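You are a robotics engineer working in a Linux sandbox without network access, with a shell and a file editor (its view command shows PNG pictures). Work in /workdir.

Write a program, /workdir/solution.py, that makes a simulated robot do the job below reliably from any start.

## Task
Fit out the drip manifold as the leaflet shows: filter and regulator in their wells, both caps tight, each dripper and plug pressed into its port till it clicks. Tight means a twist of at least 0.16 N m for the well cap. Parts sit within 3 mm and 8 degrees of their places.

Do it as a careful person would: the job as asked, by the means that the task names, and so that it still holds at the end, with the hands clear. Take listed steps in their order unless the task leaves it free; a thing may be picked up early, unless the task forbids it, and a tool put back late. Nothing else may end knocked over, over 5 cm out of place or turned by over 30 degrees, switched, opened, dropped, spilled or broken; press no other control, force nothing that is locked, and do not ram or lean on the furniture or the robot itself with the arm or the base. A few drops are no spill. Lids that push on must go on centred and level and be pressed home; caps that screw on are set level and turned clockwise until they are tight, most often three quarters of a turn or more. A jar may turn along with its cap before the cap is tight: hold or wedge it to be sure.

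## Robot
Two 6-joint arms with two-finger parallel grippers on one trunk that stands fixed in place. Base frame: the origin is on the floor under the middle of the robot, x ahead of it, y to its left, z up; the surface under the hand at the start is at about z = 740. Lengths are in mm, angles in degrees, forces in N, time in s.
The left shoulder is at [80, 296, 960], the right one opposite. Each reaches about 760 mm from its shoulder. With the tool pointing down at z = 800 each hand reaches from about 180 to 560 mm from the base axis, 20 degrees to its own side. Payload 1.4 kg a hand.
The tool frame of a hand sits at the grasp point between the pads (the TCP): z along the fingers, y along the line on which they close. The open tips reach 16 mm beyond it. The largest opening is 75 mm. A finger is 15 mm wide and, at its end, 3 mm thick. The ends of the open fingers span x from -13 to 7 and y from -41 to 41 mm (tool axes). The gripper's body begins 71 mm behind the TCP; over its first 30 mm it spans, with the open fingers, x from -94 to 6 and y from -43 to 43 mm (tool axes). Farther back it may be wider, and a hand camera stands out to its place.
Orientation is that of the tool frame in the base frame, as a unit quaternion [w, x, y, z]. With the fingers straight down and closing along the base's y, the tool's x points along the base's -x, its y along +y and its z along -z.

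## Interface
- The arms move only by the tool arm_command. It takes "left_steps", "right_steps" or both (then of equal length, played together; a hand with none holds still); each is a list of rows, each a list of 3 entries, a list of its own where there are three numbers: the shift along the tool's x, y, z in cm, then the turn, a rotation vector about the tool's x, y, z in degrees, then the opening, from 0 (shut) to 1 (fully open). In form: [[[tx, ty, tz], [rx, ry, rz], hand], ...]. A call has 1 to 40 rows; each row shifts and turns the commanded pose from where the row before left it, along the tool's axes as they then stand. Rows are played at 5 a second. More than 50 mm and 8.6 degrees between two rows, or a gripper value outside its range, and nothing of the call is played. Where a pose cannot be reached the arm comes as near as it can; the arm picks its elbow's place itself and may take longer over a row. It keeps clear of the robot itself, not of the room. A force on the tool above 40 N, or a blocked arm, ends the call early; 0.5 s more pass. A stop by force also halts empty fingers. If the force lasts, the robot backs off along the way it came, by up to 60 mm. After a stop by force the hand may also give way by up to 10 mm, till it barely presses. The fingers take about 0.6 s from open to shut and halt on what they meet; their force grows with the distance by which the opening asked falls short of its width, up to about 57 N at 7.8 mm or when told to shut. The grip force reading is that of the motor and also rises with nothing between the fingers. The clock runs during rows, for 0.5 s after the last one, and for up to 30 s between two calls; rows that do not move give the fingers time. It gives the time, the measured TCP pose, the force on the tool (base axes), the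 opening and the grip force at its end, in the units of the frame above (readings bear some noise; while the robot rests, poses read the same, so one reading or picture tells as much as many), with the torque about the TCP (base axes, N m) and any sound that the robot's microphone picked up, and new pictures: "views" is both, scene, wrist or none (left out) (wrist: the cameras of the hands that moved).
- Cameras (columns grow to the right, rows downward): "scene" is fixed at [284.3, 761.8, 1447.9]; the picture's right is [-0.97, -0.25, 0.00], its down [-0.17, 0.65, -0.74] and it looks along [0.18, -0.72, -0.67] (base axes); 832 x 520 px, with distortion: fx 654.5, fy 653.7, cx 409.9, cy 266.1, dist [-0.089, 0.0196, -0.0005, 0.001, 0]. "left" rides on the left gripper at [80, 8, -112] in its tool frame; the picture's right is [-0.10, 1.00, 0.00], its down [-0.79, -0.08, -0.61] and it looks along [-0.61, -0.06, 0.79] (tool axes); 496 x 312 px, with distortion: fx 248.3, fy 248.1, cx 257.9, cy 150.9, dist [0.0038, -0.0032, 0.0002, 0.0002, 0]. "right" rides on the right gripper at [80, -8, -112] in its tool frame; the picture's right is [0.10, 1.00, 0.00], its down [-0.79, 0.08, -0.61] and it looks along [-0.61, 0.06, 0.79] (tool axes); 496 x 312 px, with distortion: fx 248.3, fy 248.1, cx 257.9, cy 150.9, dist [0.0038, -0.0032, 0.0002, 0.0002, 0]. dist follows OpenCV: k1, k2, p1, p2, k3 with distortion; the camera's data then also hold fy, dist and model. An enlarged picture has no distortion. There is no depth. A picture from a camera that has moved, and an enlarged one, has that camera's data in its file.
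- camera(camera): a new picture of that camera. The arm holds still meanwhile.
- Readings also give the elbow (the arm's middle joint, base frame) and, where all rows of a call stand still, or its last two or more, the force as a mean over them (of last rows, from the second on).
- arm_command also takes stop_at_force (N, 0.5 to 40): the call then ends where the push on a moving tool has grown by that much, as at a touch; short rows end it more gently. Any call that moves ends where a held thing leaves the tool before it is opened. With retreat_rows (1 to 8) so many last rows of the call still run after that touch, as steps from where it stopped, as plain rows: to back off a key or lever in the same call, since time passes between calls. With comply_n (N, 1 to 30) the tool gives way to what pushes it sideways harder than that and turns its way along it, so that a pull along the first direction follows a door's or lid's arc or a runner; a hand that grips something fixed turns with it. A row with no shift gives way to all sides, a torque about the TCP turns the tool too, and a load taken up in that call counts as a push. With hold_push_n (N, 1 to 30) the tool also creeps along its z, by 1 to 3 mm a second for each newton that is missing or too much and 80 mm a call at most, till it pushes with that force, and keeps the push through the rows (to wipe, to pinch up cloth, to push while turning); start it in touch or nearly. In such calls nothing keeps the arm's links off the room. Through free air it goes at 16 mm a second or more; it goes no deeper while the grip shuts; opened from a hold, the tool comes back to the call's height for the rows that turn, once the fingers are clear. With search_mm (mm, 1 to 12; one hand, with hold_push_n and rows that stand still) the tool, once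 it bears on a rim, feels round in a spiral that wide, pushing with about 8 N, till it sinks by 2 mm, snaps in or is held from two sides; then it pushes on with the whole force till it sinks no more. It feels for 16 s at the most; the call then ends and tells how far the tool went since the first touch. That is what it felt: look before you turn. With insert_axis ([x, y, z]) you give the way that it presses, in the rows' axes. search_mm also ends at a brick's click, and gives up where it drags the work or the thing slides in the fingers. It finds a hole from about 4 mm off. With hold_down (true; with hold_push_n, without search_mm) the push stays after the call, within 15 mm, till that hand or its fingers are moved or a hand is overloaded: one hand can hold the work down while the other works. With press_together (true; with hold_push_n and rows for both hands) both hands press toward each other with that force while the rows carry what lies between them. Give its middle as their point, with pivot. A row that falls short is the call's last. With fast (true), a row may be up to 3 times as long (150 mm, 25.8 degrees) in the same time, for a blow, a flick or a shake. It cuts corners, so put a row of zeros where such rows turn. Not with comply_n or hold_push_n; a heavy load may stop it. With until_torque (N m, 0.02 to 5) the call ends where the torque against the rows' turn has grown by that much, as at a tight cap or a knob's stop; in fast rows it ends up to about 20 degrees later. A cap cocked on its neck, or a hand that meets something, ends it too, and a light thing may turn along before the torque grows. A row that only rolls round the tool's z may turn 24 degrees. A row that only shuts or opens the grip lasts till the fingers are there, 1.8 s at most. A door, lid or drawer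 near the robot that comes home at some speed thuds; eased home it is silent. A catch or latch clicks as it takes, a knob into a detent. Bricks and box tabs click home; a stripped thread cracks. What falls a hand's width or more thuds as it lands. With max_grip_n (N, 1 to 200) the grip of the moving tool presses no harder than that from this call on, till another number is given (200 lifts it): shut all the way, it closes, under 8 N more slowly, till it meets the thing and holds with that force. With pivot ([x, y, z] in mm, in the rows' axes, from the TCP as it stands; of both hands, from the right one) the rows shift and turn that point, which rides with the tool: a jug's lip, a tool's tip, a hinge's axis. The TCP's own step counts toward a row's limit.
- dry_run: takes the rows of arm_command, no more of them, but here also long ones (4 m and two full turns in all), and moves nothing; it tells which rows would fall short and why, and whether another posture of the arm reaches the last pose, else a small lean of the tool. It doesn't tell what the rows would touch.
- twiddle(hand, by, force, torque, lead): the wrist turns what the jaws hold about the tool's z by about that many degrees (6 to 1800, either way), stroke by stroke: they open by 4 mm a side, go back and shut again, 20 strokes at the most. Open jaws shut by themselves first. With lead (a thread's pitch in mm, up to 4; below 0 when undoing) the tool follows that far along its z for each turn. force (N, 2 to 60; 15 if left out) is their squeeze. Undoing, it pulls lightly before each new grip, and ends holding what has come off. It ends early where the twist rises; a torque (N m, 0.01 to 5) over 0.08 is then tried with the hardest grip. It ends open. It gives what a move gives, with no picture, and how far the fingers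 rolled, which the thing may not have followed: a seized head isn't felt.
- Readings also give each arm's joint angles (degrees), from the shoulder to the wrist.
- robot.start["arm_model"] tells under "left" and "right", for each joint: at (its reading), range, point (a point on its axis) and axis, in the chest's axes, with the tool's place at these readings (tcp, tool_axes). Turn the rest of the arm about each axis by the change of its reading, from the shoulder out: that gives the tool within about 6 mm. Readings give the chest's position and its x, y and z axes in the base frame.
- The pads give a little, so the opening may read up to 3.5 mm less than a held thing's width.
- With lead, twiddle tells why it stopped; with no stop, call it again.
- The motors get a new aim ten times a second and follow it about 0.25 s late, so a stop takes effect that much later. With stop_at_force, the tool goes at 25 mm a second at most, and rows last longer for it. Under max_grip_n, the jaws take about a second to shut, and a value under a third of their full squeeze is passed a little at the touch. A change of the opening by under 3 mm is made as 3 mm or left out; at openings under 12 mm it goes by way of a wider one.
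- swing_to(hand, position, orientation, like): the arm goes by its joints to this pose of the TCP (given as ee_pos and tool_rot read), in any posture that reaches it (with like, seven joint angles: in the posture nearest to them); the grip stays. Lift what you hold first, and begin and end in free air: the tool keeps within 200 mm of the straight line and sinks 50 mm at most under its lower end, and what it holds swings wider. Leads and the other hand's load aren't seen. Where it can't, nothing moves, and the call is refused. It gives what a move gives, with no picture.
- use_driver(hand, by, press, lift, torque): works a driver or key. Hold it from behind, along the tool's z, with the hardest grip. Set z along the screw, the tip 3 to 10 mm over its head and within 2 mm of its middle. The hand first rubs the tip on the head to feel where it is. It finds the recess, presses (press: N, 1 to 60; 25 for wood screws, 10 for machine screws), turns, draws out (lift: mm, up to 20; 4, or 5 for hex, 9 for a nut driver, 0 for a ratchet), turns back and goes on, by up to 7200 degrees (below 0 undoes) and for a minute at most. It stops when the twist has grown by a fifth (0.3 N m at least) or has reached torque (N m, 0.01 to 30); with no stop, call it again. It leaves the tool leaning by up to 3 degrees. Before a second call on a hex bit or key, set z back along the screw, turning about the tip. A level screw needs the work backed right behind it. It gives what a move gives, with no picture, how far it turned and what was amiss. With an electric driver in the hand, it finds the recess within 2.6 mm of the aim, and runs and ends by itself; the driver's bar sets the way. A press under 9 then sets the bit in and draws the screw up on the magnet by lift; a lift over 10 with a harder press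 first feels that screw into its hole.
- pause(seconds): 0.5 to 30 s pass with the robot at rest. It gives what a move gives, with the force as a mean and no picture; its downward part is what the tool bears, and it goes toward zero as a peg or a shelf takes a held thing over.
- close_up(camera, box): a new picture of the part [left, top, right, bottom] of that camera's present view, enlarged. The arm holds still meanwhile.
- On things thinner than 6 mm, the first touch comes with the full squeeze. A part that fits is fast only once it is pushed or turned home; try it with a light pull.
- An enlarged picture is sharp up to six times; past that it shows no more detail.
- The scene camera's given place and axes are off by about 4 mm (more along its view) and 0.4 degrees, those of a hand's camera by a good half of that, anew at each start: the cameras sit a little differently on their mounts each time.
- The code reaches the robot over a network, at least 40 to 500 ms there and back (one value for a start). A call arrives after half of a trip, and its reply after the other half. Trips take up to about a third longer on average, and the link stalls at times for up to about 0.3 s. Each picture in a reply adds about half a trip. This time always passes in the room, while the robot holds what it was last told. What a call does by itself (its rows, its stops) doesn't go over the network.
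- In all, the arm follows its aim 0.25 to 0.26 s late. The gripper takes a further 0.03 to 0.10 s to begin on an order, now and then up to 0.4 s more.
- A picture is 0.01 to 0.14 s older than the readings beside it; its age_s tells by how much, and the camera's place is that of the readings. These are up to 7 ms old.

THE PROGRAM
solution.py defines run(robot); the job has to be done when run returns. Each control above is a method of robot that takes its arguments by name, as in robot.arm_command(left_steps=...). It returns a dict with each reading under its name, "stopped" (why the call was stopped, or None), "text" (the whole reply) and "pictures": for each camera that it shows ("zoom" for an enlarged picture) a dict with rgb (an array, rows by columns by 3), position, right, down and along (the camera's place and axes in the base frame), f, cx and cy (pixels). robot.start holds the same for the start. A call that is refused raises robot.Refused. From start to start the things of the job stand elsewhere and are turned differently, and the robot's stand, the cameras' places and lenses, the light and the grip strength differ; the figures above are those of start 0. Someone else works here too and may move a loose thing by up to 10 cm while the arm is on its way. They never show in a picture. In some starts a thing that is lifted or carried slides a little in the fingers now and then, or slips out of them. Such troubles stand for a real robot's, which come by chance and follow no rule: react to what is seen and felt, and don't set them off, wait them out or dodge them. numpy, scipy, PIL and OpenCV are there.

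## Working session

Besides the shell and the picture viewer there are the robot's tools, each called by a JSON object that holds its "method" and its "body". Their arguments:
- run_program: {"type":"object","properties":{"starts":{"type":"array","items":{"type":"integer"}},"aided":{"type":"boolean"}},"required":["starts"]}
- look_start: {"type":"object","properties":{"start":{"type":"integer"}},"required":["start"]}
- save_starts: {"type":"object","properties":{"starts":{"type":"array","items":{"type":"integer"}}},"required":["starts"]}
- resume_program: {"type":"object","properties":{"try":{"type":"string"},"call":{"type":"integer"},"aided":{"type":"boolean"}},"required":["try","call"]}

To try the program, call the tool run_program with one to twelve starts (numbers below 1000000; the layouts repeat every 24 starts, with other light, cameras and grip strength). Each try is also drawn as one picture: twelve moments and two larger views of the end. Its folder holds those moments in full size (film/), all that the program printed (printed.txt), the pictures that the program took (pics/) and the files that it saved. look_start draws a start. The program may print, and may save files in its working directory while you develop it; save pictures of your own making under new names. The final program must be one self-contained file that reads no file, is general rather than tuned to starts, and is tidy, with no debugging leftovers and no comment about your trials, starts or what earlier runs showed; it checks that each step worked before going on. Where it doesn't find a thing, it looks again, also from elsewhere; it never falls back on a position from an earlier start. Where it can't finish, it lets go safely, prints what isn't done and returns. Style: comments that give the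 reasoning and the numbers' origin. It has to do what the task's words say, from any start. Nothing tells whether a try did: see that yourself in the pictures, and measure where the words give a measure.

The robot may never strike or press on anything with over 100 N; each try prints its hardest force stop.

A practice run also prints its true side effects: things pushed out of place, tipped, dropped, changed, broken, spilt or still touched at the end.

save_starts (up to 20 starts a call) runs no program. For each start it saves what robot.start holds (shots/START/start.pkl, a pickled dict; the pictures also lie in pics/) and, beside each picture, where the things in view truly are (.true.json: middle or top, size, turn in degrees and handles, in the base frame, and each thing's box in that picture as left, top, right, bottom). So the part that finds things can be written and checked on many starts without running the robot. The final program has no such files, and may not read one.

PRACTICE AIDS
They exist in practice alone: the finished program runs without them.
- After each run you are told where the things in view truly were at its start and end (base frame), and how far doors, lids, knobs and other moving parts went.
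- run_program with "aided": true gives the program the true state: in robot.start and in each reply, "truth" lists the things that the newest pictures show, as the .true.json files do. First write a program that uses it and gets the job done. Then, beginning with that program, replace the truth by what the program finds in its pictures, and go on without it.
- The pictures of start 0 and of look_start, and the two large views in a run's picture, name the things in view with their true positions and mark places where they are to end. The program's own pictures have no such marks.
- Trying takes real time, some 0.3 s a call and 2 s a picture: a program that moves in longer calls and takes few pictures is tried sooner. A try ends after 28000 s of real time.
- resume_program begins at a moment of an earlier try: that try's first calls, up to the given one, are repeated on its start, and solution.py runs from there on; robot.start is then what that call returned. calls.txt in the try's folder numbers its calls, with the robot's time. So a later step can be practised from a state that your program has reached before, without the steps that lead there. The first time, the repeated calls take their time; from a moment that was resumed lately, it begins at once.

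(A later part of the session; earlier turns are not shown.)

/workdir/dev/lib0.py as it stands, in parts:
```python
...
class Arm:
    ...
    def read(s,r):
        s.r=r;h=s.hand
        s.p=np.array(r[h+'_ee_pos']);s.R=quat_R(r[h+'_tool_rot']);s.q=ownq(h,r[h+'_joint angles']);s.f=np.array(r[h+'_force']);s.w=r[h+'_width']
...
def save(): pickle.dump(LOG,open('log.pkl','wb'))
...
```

View /workdir/v/a.jpg

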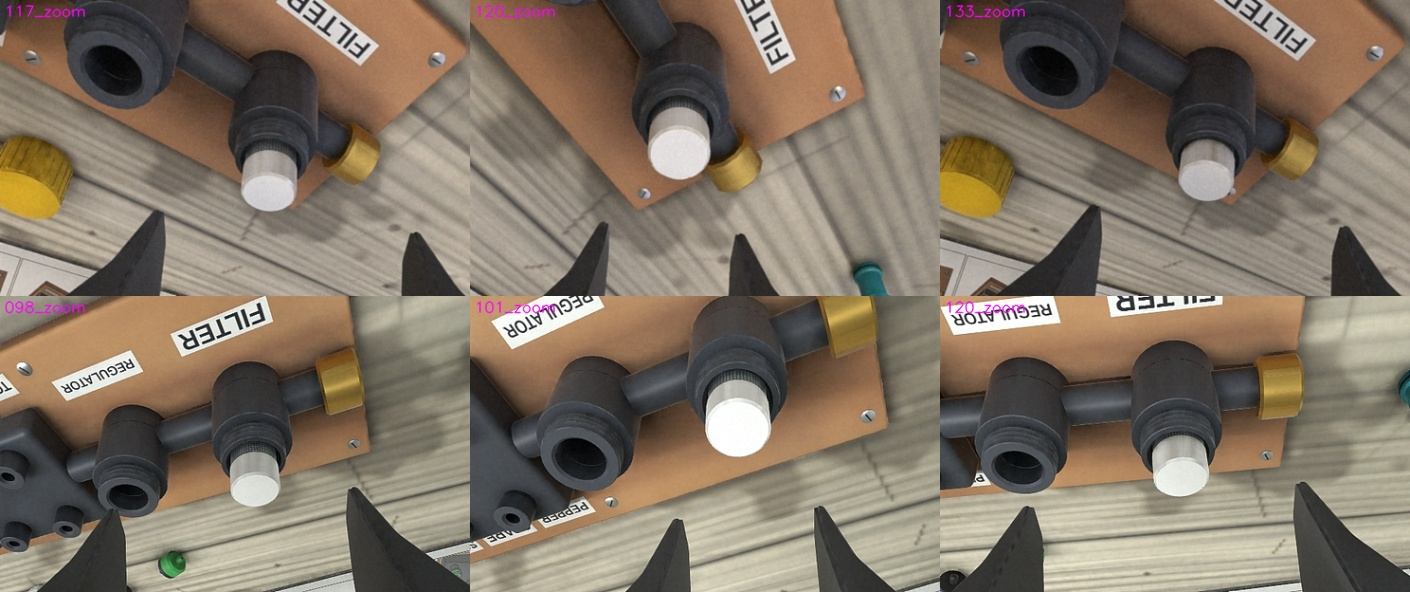

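{"method": "run_program", "body": {"starts": [240001,480003,720005,960007,120009,360011,600013,840015,24017,48019,72021,96023]}}

```text
start 240001: the program ran to its end; ended at 2116 s after 1012 calls; force stops 0; side effects: none; picture: runs/033_start240001/film.png
truly, at the start (base frame, mm): mesh filter middle [392.0, 302.0, 767.0], turned -115.0 degrees; pressure regulator middle [520.0, 104.0, 767.0], turned 37.0 degrees; well cap middle [253.0, 98.0, 756.0], turned 170.0 degrees; well cap middle [609.0, 104.0, 756.0], turned -60.0 degrees; red dripper middle [648.0, -269.0, 751.0], turned -80.0 degrees; blue dripper middle [589.0, -94.0, 751.0], turned 124.0 degrees; blanking plug middle [589.0, -301.0, 749.0], turned 23.0 degrees; green dripper middle [369.0, -136.0, 751.0], turned 168.0 degrees; green dripper middle [348.0, -245.0, 751.0], turned -49.0 degrees; blanking plug middle [601.0, -176.0, 749.0], turned 17.0 degrees; red dripper middle [341.0, -426.0, 751.0], turned -61.0 degrees; blue dripper middle [364.0, -343.0, 751.0], turned -29.0 degrees; dripper block middle [490.0, -380.0, 749.0], turned -90.0 degrees
truly, at the end (base frame, mm): mesh filter middle [480.0, 18.0, 793.0], turned -94.0 degrees; pressure regulator middle [480.0, -54.0, 793.0], turned -23.0 degrees; well cap middle [480.0, 18.0, 810.0], turned 107.0 degrees; well cap middle [480.0, -55.0, 810.0], turned -91.0 degrees; red dripper middle [506.0, -208.0, 796.0], turned -168.0 degrees; blue dripper middle [506.0, -252.0, 796.0], turned -145.0 degrees; blanking plug middle [506.0, -164.0, 793.0], turned -133.0 degrees; green dripper middle [454.0, -252.0, 796.0], turned -95.0 degrees; green dripper middle [506.0, -120.0, 796.0], turned -177.0 degrees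; blanking plug middle [454.0, -208.0, 793.0], turned 178.0 degrees; red dripper middle [454.0, -120.0, 796.0], turned 165.0 degrees; blue dripper middle [454.0, -164.0, 796.0], turned -131.0 degrees
Trying again: the cap doesn't seem to sit right
Trying again: a plug isn't where it was
All parts are fitted.

start 480003: the program ran to its end; ended at 2102 s after 1083 calls; force stops 0; side effects: none; picture: runs/033_start480003/film.png
truly, at the start (base frame, mm): mesh filter middle [337.0, 117.0, 767.0], turned 17.0 degrees; pressure regulator middle [496.0, 390.0, 767.0], turned -67.0 degrees; well cap middle [311.0, 295.0, 756.0], turned 160.0 degrees; well cap middle [422.0, 473.0, 756.0], turned 62.0 degrees; red dripper middle [336.0, -245.0, 751.0], turned -127.0 degrees; blue dripper middle [371.0, -95.0, 751.0], turned 31.0 degrees; blanking plug middle [623.0, -145.0, 749.0], turned 106.0 degrees; green dripper middle [605.0, -83.0, 751.0], turned 100.0 degrees; green dripper middle [350.0, -9.0, 751.0], turned -120.0 degrees; blanking plug middle [647.0, -266.0, 749.0], turned -114.0 degrees; red dripper middle [379.0, -13.0, 751.0], turned 179.0 degrees; blue dripper middle [493.0, -269.0, 751.0], turned 145.0 degrees; dripper block middle [490.0, -180.0, 749.0], turned -90.0 degrees
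truly, at the end (base frame, mm): mesh filter middle [480.0, 218.0, 793.0], turned -36.0 degrees; pressure regulator middle [480.0, 145.0, 793.0], turned -86.0 degrees; well cap middle [480.0, 145.0, 810.0], turned 60.0 degrees; well cap middle [480.0, 218.0, 810.0], turned -2.0 degrees; red dripper middle [454.0, 80.0, 796.0], turned 167.0 degrees; blue dripper middle [454.0, 36.0, 796.0], turned -163.0 degrees; blanking plug middle [506.0, 36.0, 793.0], turned -8.0 degrees; green dripper middle [506.0, 80.0, 796.0], turned -163.0 degrees; green dripper middle [454.0, -52.0, 796.0], turned -129.0 degrees; blanking plug middle [454.0, -8.0, 793.0], turned -3.0 degrees; red dripper middle [506.0, -8.0, 796.0], turned 22.0 degrees; blue dripper middle [506.0, -52.0, 796.0], turned -65.0 degrees
Trying again: a red dripper isn't in the fingers
Trying again: the right arm stopped: out of reach
Trying again: the right arm stopped: stopped in row 3 (right hand): the held thing left the tool; the commanded pose is now the measured one
Trying again: a plug isn't where it was
All parts are fitted.

start 720005: the program ran to its end; ended at 1725 s after 999 calls; force stops 0; side effects: none; picture: runs/033_start720005/film.png
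truly, at the start (base frame, mm): mesh filter middle [671.0, 264.0, 767.0], turned 87.0 degrees; pressure regulator middle [611.0, 257.0, 767.0], turned 153.0 degrees; well cap middle [331.0, -56.0, 756.0], turned -42.0 degrees; well cap middle [543.0, 225.0, 756.0], turned 19.0 degrees; red dripper middle [371.0, -180.0, 751.0], turned 51.0 degrees; blue dripper middle [449.0, -435.0, 751.0], turned 74.0 degrees; blanking plug middle [463.0, -251.0, 749.0], turned -47.0 degrees; green dripper middle [574.0, -78.0, 752.0], turned 1.0 degrees; green dripper middle [359.0, -126.0, 751.0], turned 162.0 degrees; blanking plug middle [628.0, -209.0, 749.0], turned 70.0 degrees; red dripper middle [376.0, -246.0, 751.0], turned -73.0 degrees; blue dripper middle [571.0, -400.0, 751.0], turned -95.0 degrees; dripper block middle [490.0, -330.0, 749.0], turned -90.0 degrees
truly, at the end (base frame, mm): well cap middle [480.0, -5.0, 810.0], turned 16.0 degrees; well cap middle [480.0, 68.0, 810.0], turned -3.0 degrees; red dripper middle [506.0, -158.0, 796.0], turned -141.0 degrees; blue dripper middle [454.0, -114.0, 796.0], turned -129.0 degrees; blanking plug middle [506.0, -114.0, 793.0], turned -171.0 degrees; green dripper middle [506.0, -70.0, 796.0], turned -67.0 degrees; green dripper middle [454.0, -202.0, 796.0], turned -89.0 degrees; blanking plug middle [454.0, -158.0, 793.0], turned 166.0 degrees; red dripper middle [454.0, -70.0, 796.0], turned 158.0 degrees; blue dripper middle [506.0, -202.0, 796.0], turned -174.0 degrees
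Trying again: a red dripper isn't where it was
All parts are fitted.

start 960007: the program ran to its end; ended at 2052 s after 1087 calls; force stops 0; side effects: none; picture: runs/033_start960007/film.png
truly, at the start (base frame, mm): mesh filter middle [449.0, 330.0, 767.0], turned -82.0 degrees; pressure regulator middle [443.0, 488.0, 767.0], turned -34.0 degrees; well cap middle [424.0, 253.0, 756.0], turned 140.0 degrees; well cap middle [357.0, 352.0, 756.0], turned -178.0 degrees; red dripper middle [326.0, -45.0, 751.0], turned -62.0 degrees; blue dripper middle [451.0, -323.0, 751.0], turned 156.0 degrees; blanking plug middle [660.0, 24.0, 749.0], turned -52.0 degrees; green dripper middle [588.0, -10.0, 751.0], turned 176.0 degrees; green dripper middle [595.0, -54.0, 751.0], turned 138.0 degrees; blanking plug middle [622.0, -117.0, 749.0], turned -155.0 degrees; red dripper middle [333.0, -218.0, 751.0], turned 54.0 degrees; blue dripper middle [372.0, -16.0, 751.0], turned 65.0 degrees; dripper block middle [490.0, -230.0, 749.0], turned -90.0 degrees
truly, at the end (base frame, mm): mesh filter middle [481.0, 168.0, 793.0], turned -48.0 degrees; pressure regulator middle [480.0, 95.0, 793.0], turned -40.0 degrees; well cap middle [480.0, 168.0, 810.0], turned -169.0 degrees; well cap middle [480.0, 95.0, 810.0], turned -141.0 degrees; red dripper middle [454.0, 30.0, 796.0], turned -160.0 degrees; blue dripper middle [506.0, -102.0, 796.0], turned -72.0 degrees; blanking plug middle [454.0, -58.0, 793.0], turned -167.0 degrees; green dripper middle [506.0, 30.0, 796.0], turned -140.0 degrees; green dripper middle [454.0, -102.0, 796.0], turned 153.0 degrees; blanking plug middle [506.0, -14.0, 793.0], turned 38.0 degrees; red dripper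 middle [506.0, -58.0, 796.0], turned -175.0 degrees; blue dripper middle [454.0, -14.0, 796.0], turned -163.0 degrees
Trying again: the right arm stopped: stopped in row 1 (right hand): the held thing left the tool; the commanded pose is now the measured one
All parts are fitted.

start 120009: the program ran to its end; ended at 1872 s after 1020 calls; force stops 0; side effects: none; picture: runs/033_start120009/film.png
truly, at the start (base frame, mm): mesh filter middle [458.0, 96.0, 767.0], turned -158.0 degrees; pressure regulator middle [597.0, 53.0, 767.0], turned -54.0 degrees; well cap middle [371.0, 236.0, 756.0], turned 51.0 degrees; well cap middle [454.0, 313.0, 756.0], turned -3.0 degrees; red dripper middle [642.0, -225.0, 751.0], turned 144.0 degrees; blue dripper middle [613.0, -176.0, 751.0], turned -55.0 degrees; blanking plug middle [364.0, -204.0, 749.0], turned 18.0 degrees; green dripper middle [613.0, -131.0, 751.0], turned -126.0 degrees; green dripper middle [609.0, -328.0, 751.0], turned -77.0 degrees; blanking plug middle [373.0, -492.0, 749.0], turned 25.0 degrees; red dripper middle [548.0, -461.0, 751.0], turned -25.0 degrees; blue dripper middle [519.0, -300.0, 751.0], turned 29.0 degrees; dripper block middle [490.0, -380.0, 749.0], turned -90.0 degrees
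truly, at the end (base frame, mm): mesh filter middle [481.0, 17.0, 793.0], turned -128.0 degrees; pressure regulator middle [480.0, -55.0, 793.0], turned -86.0 degrees; well cap middle [480.0, -55.0, 810.0], turned -54.0 degrees; well cap middle [480.0, 18.0, 810.0], turned -94.0 degrees; red dripper middle [454.0, -120.0, 796.0], turned 139.0 degrees; blue dripper middle [506.0, -252.0, 796.0], turned 153.0 degrees; blanking plug middle [454.0, -208.0, 793.0], turned -148.0 degrees; green dripper middle [506.0, -120.0, 796.0], turned -169.0 degrees; green dripper middle [454.0, -252.0, 796.0], turned 154.0 degrees; blanking plug middle [506.0, -164.0, 793.0], turned 164.0 degrees; red dripper middle [506.0, -208.0, 796.0], turned -147.0 degrees; blue dripper middle [454.0, -164.0, 796.0], turned -109.0 degrees
All parts are fitted.

start 360011: the program ran to its end; ended at 1918 s after 1030 calls; force stops 0; side effects: none; picture: runs/033_start360011/film.png
truly, at the start (base frame, mm): mesh filter middle [292.0, 189.0, 767.0], turned -56.0 degrees; pressure regulator middle [386.0, 361.0, 767.0], turned 44.0 degrees; well cap middle [588.0, 564.0, 756.0], turned -17.0 degrees; well cap middle [619.0, 287.0, 756.0], turned -78.0 degrees; red dripper middle [571.0, 158.0, 751.0], turned -92.0 degrees; blue dripper middle [388.0, 190.0, 751.0], turned 121.0 degrees; blanking plug middle [727.0, -70.0, 749.0], turned -59.0 degrees; green dripper middle [630.0, 167.0, 751.0], turned -132.0 degrees; green dripper middle [496.0, -8.0, 751.0], turned 31.0 degrees; blanking plug middle [337.0, 115.0, 749.0], turned 116.0 degrees; red dripper middle [379.0, -176.0, 751.0], turned -64.0 degrees; blue dripper middle [653.0, -62.0, 751.0], turned 67.0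 degrees; dripper block middle [490.0, -80.0, 749.0], turned -90.0 degrees
truly, at the end (base frame, mm): mesh filter middle [481.0, 319.0, 794.0], turned 167.0 degrees; pressure regulator middle [480.0, 245.0, 793.0], turned 92.0 degrees; well cap middle [480.0, 245.0, 810.0], turned -98.0 degrees; well cap middle [480.0, 318.0, 810.0], turned 11.0 degrees; red dripper middle [454.0, 180.0, 796.0], turned -141.0 degrees; blue dripper middle [454.0, 136.0, 796.0], turned -127.0 degrees; blanking plug middle [454.0, 92.0, 793.0], turned 11.0 degrees; green dripper middle [454.0, 48.0, 796.0], turned 123.0 degrees; green dripper middle [506.0, 180.0, 796.0], turned 177.0 degrees; blanking plug middle [506.0, 136.0, 793.0], turned -179.0 degrees; red dripper middle [506.0, 92.0, 796.0], turned -135.0 degrees; blue dripper middle [506.0, 48.0, 796.0], turned -115.0 degrees
Trying again: a plug isn't where it was
Trying again: a plug isn't where it was
All parts are fitted.

start 600013: the program ran to its end; ended at 2043 s after 1069 calls; force stops 0; side effects: none; picture: runs/033_start600013/film.png
truly, at the start (base frame, mm): mesh filter middle [641.0, 283.0, 767.0], turned 27.0 degrees; pressure regulator middle [380.0, 393.0, 767.0], turned 116.0 degrees; well cap middle [292.0, 220.0, 756.0], turned 89.0 degrees; well cap middle [371.0, 319.0, 756.0], turned 49.0 degrees; red dripper middle [329.0, 91.0, 751.0], turned -33.0 degrees; blue dripper middle [417.0, -290.0, 751.0], turned 104.0 degrees; blanking plug middle [682.0, -47.0, 749.0], turned 155.0 degrees; green dripper middle [492.0, -280.0, 751.0], turned -9.0 degrees; green dripper middle [581.0, 4.0, 751.0], turned 94.0 degrees; blanking plug middle [335.0, -212.0, 749.0],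 turned 99.0 degrees; red dripper middle [624.0, -188.0, 751.0], turned 52.0 degrees; blue dripper middle [392.0, 89.0, 751.0], turned -60.0 degrees; dripper block middle [490.0, -180.0, 749.0], turned -90.0 degrees
truly, at the end (base frame, mm): pressure regulator middle [479.0, 145.0, 793.0], turned 143.0 degrees; well cap middle [480.0, 145.0, 810.0], turned -81.0 degrees; well cap middle [480.0, 218.0, 810.0], turned 103.0 degrees; red dripper middle [454.0, 80.0, 796.0], turned 145.0 degrees; blue dripper middle [454.0, 36.0, 796.0], turned -173.0 degrees; blanking plug middle [506.0, 36.0, 793.0], turned -146.0 degrees; green dripper middle [506.0, 80.0, 796.0], turned -178.0 degrees; green dripper middle [454.0, -52.0, 796.0], turned 176.0 degrees; blanking plug middle [454.0, -8.0, 793.0], turned -173.0 degrees; red dripper middle [506.0, -8.0, 796.0], turned -171.0 degrees; blue dripper middle [506.0, -52.0, 796.0], turned 154.0 degrees
Trying again: a cap isn't where it was
Trying again: the right arm stopped: out of reach
Trying again: the right arm stopped: stopped in row 1 (right hand): the held thing left the tool; the commanded pose is now the measured one
All parts are fitted.

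start 840015: the program ran to its end; ended at 1896 s after 961 calls; force stops 0; side effects: none; picture: runs/033_start840015/film.png
truly, at the start (base frame, mm): mesh filter middle [337.0, 170.0, 767.0], turned 69.0 degrees; pressure regulator middle [535.0, 201.0, 767.0], turned -141.0 degrees; well cap middle [425.0, 292.0, 756.0], turned -71.0 degrees; well cap middle [520.0, 360.0, 756.0], turned -113.0 degrees; red dripper middle [392.0, -87.0, 751.0], turned 156.0 degrees; blue dripper middle [640.0, -288.0, 751.0], turned 104.0 degrees; blanking plug middle [620.0, -419.0, 749.0], turned 96.0 degrees; green dripper middle [367.0, -251.0, 751.0], turned 74.0 degrees; green dripper middle [365.0, -170.0, 751.0], turned 156.0 degrees; blanking plug middle [531.0, -385.0, 749.0], turned 63.0 degrees; red dripper middle [361.0, -329.0, 751.0], turned 73.0 degrees; blue dripper middle [436.0, -356.0, 751.0], turned -35.0 degrees; dripper block middle [490.0, -280.0, 749.0], turned -90.0 degrees
truly, at the end (base frame, mm): mesh filter middle [479.0, 118.0, 793.0], turned 149.0 degrees; pressure regulator middle [479.0, 45.0, 793.0], turned -173.0 degrees; well cap middle [480.0, 45.0, 810.0], turned -161.0 degrees; well cap middle [480.0, 118.0, 810.0], turned -169.0 degrees; red dripper middle [506.0, -108.0, 796.0], turned 146.0 degrees; blue dripper middle [506.0, -152.0, 796.0], turned -174.0 degrees; blanking plug middle [454.0, -108.0, 793.0], turned 178.0 degrees; green dripper middle [506.0, -20.0, 796.0], turned 177.0 degrees; green dripper middle [454.0, -152.0, 796.0], turned -85.0 degrees; blanking plug middle [506.0, -64.0, 793.0], turned -180.0 degrees; red dripper middle [454.0, -20.0, 796.0], turned 151.0 degrees; blue dripper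 middle [454.0, -64.0, 796.0], turned -171.0 degrees
All parts are fitted.

start 24017: the program ran to its end; ended at 1998 s after 999 calls; force stops 0; side effects: none; picture: runs/033_start24017/film.png
truly, at the start (base frame, mm): mesh filter middle [309.0, 148.0, 767.0], turned -46.0 degrees; pressure regulator middle [369.0, 228.0, 767.0], turned -50.0 degrees; well cap middle [483.0, 372.0, 756.0], turned -44.0 degrees; well cap middle [245.0, 225.0, 756.0], turned -93.0 degrees; red dripper middle [571.0, -105.0, 751.0], turned 94.0 degrees; blue dripper middle [345.0, 17.0, 751.0], turned 71.0 degrees; blanking plug middle [296.0, -21.0, 749.0], turned -100.0 degrees; green dripper middle [557.0, -143.0, 751.0], turned -95.0 degrees; green dripper middle [613.0, -271.0, 751.0], turned -42.0 degrees; blanking plug middle [659.0, -56.0, 749.0], turned 113.0 degrees; red dripper middle [345.0, -271.0, 751.0], turned -133.0 degrees; blue dripper middle [380.0, -91.0, 751.0], turned 153.0 degrees; dripper block middle [490.0, -230.0, 749.0], turned -90.0 degrees
truly, at the end (base frame, mm): mesh filter middle [480.0, 167.0, 794.0], turned 44.0 degrees; pressure regulator middle [480.0, 96.0, 793.0], turned -131.0 degrees; well cap middle [480.0, 168.0, 810.0], turned -56.0 degrees; well cap middle [480.0, 95.0, 810.0], turned -132.0 degrees; red dripper middle [506.0, -58.0, 796.0], turned 171.0 degrees; blue dripper middle [506.0, -102.0, 796.0], turned 178.0 degrees; blanking plug middle [454.0, -58.0, 793.0], turned -149.0 degrees; green dripper middle [454.0, -102.0, 796.0], turned -63.0 degrees; green dripper middle [506.0, 30.0, 796.0], turned 178.0 degrees; blanking plug middle [506.0, -14.0, 793.0], turned -142.0 degrees; red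 dripper middle [454.0, 30.0, 796.0], turned 163.0 degrees; blue dripper middle [454.0, -14.0, 796.0], turned -128.0 degrees
Trying again: a cap isn't where it was
All parts are fitted.

start 48019: the program ran to its end; ended at 1996 s after 1060 calls; force stops 0; side effects: none; picture: runs/033_start48019/film.png
truly, at the start (base frame, mm): mesh filter middle [385.0, 342.0, 767.0], turned 68.0 degrees; pressure regulator middle [486.0, 478.0, 767.0], turned -178.0 degrees; well cap middle [598.0, 220.0, 756.0], turned 73.0 degrees; well cap middle [339.0, 173.0, 756.0], turned -113.0 degrees; red dripper middle [347.0, 65.0, 751.0], turned -127.0 degrees; blue dripper middle [417.0, -349.0, 751.0], turned -160.0 degrees; green dripper middle [648.0, 58.0, 751.0], turned -88.0 degrees; green dripper middle [586.0, -175.0, 751.0], turned 82.0 degrees; blanking plug middle [369.0, -57.0, 749.0], turned 34.0 degrees; red dripper middle [390.0, -105.0, 751.0], turned -113.0 degrees; blue dripper middle [351.0, -315.0, 751.0], turned -101.0 degrees; dripper block middle [490.0, -230.0, 749.0], turned -90.0 degrees
truly, at the end (base frame, mm): mesh filter middle [481.0, 168.0, 793.0], turned 109.0 degrees; pressure regulator middle [479.0, 95.0, 793.0], turned 132.0 degrees; well cap middle [480.0, 95.0, 810.0], turned 28.0 degrees; well cap middle [480.0, 168.0, 810.0], turned 164.0 degrees; red dripper middle [454.0, 30.0, 796.0], turned 80.0 degrees; blue dripper middle [454.0, -14.0, 796.0], turned 157.0 degrees; blanking plug middle [506.0, -14.0, 793.0], turned 144.0 degrees; green dripper middle [506.0, 30.0, 796.0], turned 149.0 degrees; green dripper middle [454.0, -102.0, 796.0], turned -47.0 degrees; blanking plug middle [454.0, -58.0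, 793.0], turned 163.0 degrees; red dripper middle [506.0, -58.0, 796.0], turned -168.0 degrees; blue dripper middle [506.0, -102.0, 796.0], turned -173.0 degrees
Trying again: a red dripper isn't where it was
Trying again: a plug isn't where it was
All parts are fitted.

start 72021: the program ran to its end; ended at 2031 s after 1021 calls; force stops 0; side effects: none; picture: runs/033_start72021/film.png
truly, at the start (base frame, mm): mesh filter middle [337.0, 314.0, 767.0], turned 20.0 degrees; pressure regulator middle [642.0, 135.0, 767.0], turned 131.0 degrees; well cap middle [654.0, 22.0, 756.0], turned 156.0 degrees; well cap middle [280.0, 29.0, 756.0], turned 36.0 degrees; red dripper middle [349.0, -123.0, 751.0], turned -109.0 degrees; blue dripper middle [594.0, -249.0, 751.0], turned 96.0 degrees; blanking plug middle [204.0, -366.0, 749.0], turned 163.0 degrees; green dripper middle [376.0, -29.0, 751.0], turned 41.0 degrees; green dripper middle [634.0, -292.0, 751.0], turned 146.0 degrees; blanking plug middle [747.0, -338.0, 749.0], turned -119.0 degrees; red dripper middle [529.0, -294.0, 753.0], turned -150.0 degrees; blue dripper middle [605.0, -180.0, 751.0], turned -159.0 degrees; dripper block middle [490.0, -380.0, 749.0], turned -90.0 degrees
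truly, at the end (base frame, mm): mesh filter middle [481.0, 18.0, 793.0], turned 42.0 degrees; pressure regulator middle [480.0, -55.0, 793.0], turned 95.0 degrees; well cap middle [480.0, 18.0, 810.0], turned -174.0 degrees; well cap middle [480.0, -55.0, 810.0], turned -40.0 degrees; red dripper middle [454.0, -120.0, 796.0], turned 135.0 degrees; blue dripper middle [454.0, -164.0, 796.0], turned -109.0 degrees; blanking plug middle [506.0, -164.0, 793.0], turned -179.0 degrees; green dripper middle [506.0, -120.0, 796.0], turned -170.0 degrees; green dripper middle [454.0, -252.0, 796.0], turned -116.0 degrees; blanking plug middle [454.0, -208.0, 793.0], turned 179.0 degrees; red dripper middle [506.0, -208.0, 796.0], turned 44.0 degrees; blue dripper middle [506.0, -252.0, 796.0], turned -147.0 degrees
Trying again: a blue dripper isn't where it was
All parts are fitted.

start 96023: the program ran to its end; ended at 1917 s after 1036 calls; force stops 0; side effects: none; picture: runs/033_start96023/film.png
truly, at the start (base frame, mm): mesh filter middle [431.0, 310.0, 767.0], turned -144.0 degrees; pressure regulator middle [317.0, 130.0, 767.0], turned 89.0 degrees; well cap middle [406.0, 503.0, 756.0], turned -112.0 degrees; well cap middle [778.0, 326.0, 756.0], turned 108.0 degrees; red dripper middle [627.0, -51.0, 751.0], turned 97.0 degrees; blue dripper middle [329.0, -122.0, 751.0], turned 119.0 degrees; blanking plug middle [456.0, -321.0, 749.0], turned -154.0 degrees; green dripper middle [627.0, -146.0, 751.0], turned -8.0 degrees; green dripper middle [598.0, 37.0, 751.0], turned 136.0 degrees; blanking plug middle [311.0, 27.0, 749.0], turned 138.0 degrees; red dripper middle [591.0, 8.0, 751.0], turned -114.0 degrees; blue dripper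 middle [401.0, -286.0, 751.0], turned 142.0 degrees; dripper block middle [490.0, -180.0, 749.0], turned -90.0 degrees
truly, at the end (base frame, mm): mesh filter middle [480.0, 218.0, 793.0], turned 150.0 degrees; pressure regulator middle [480.0, 145.0, 793.0], turned 165.0 degrees; well cap middle [480.0, 218.0, 810.0], turned -120.0 degrees; well cap middle [480.0, 145.0, 810.0], turned 119.0 degrees; red dripper middle [506.0, -8.0, 796.0], turned -118.0 degrees; blue dripper middle [454.0, 36.0, 796.0], turned -154.0 degrees; blanking plug middle [506.0, 36.0, 793.0], turned 170.0 degrees; green dripper middle [454.0, -52.0, 796.0], turned 108.0 degrees; green dripper middle [506.0, 80.0, 796.0], turned -170.0 degrees; blanking plug middle [454.0, -8.0, 793.0], turned -164.0 degrees; red dripper middle [454.0, 80.0, 796.0], turned 117.0 degrees; blue dripper middle [506.0, -52.0, 796.0], turned -78.0 degrees
All parts are fitted.
```

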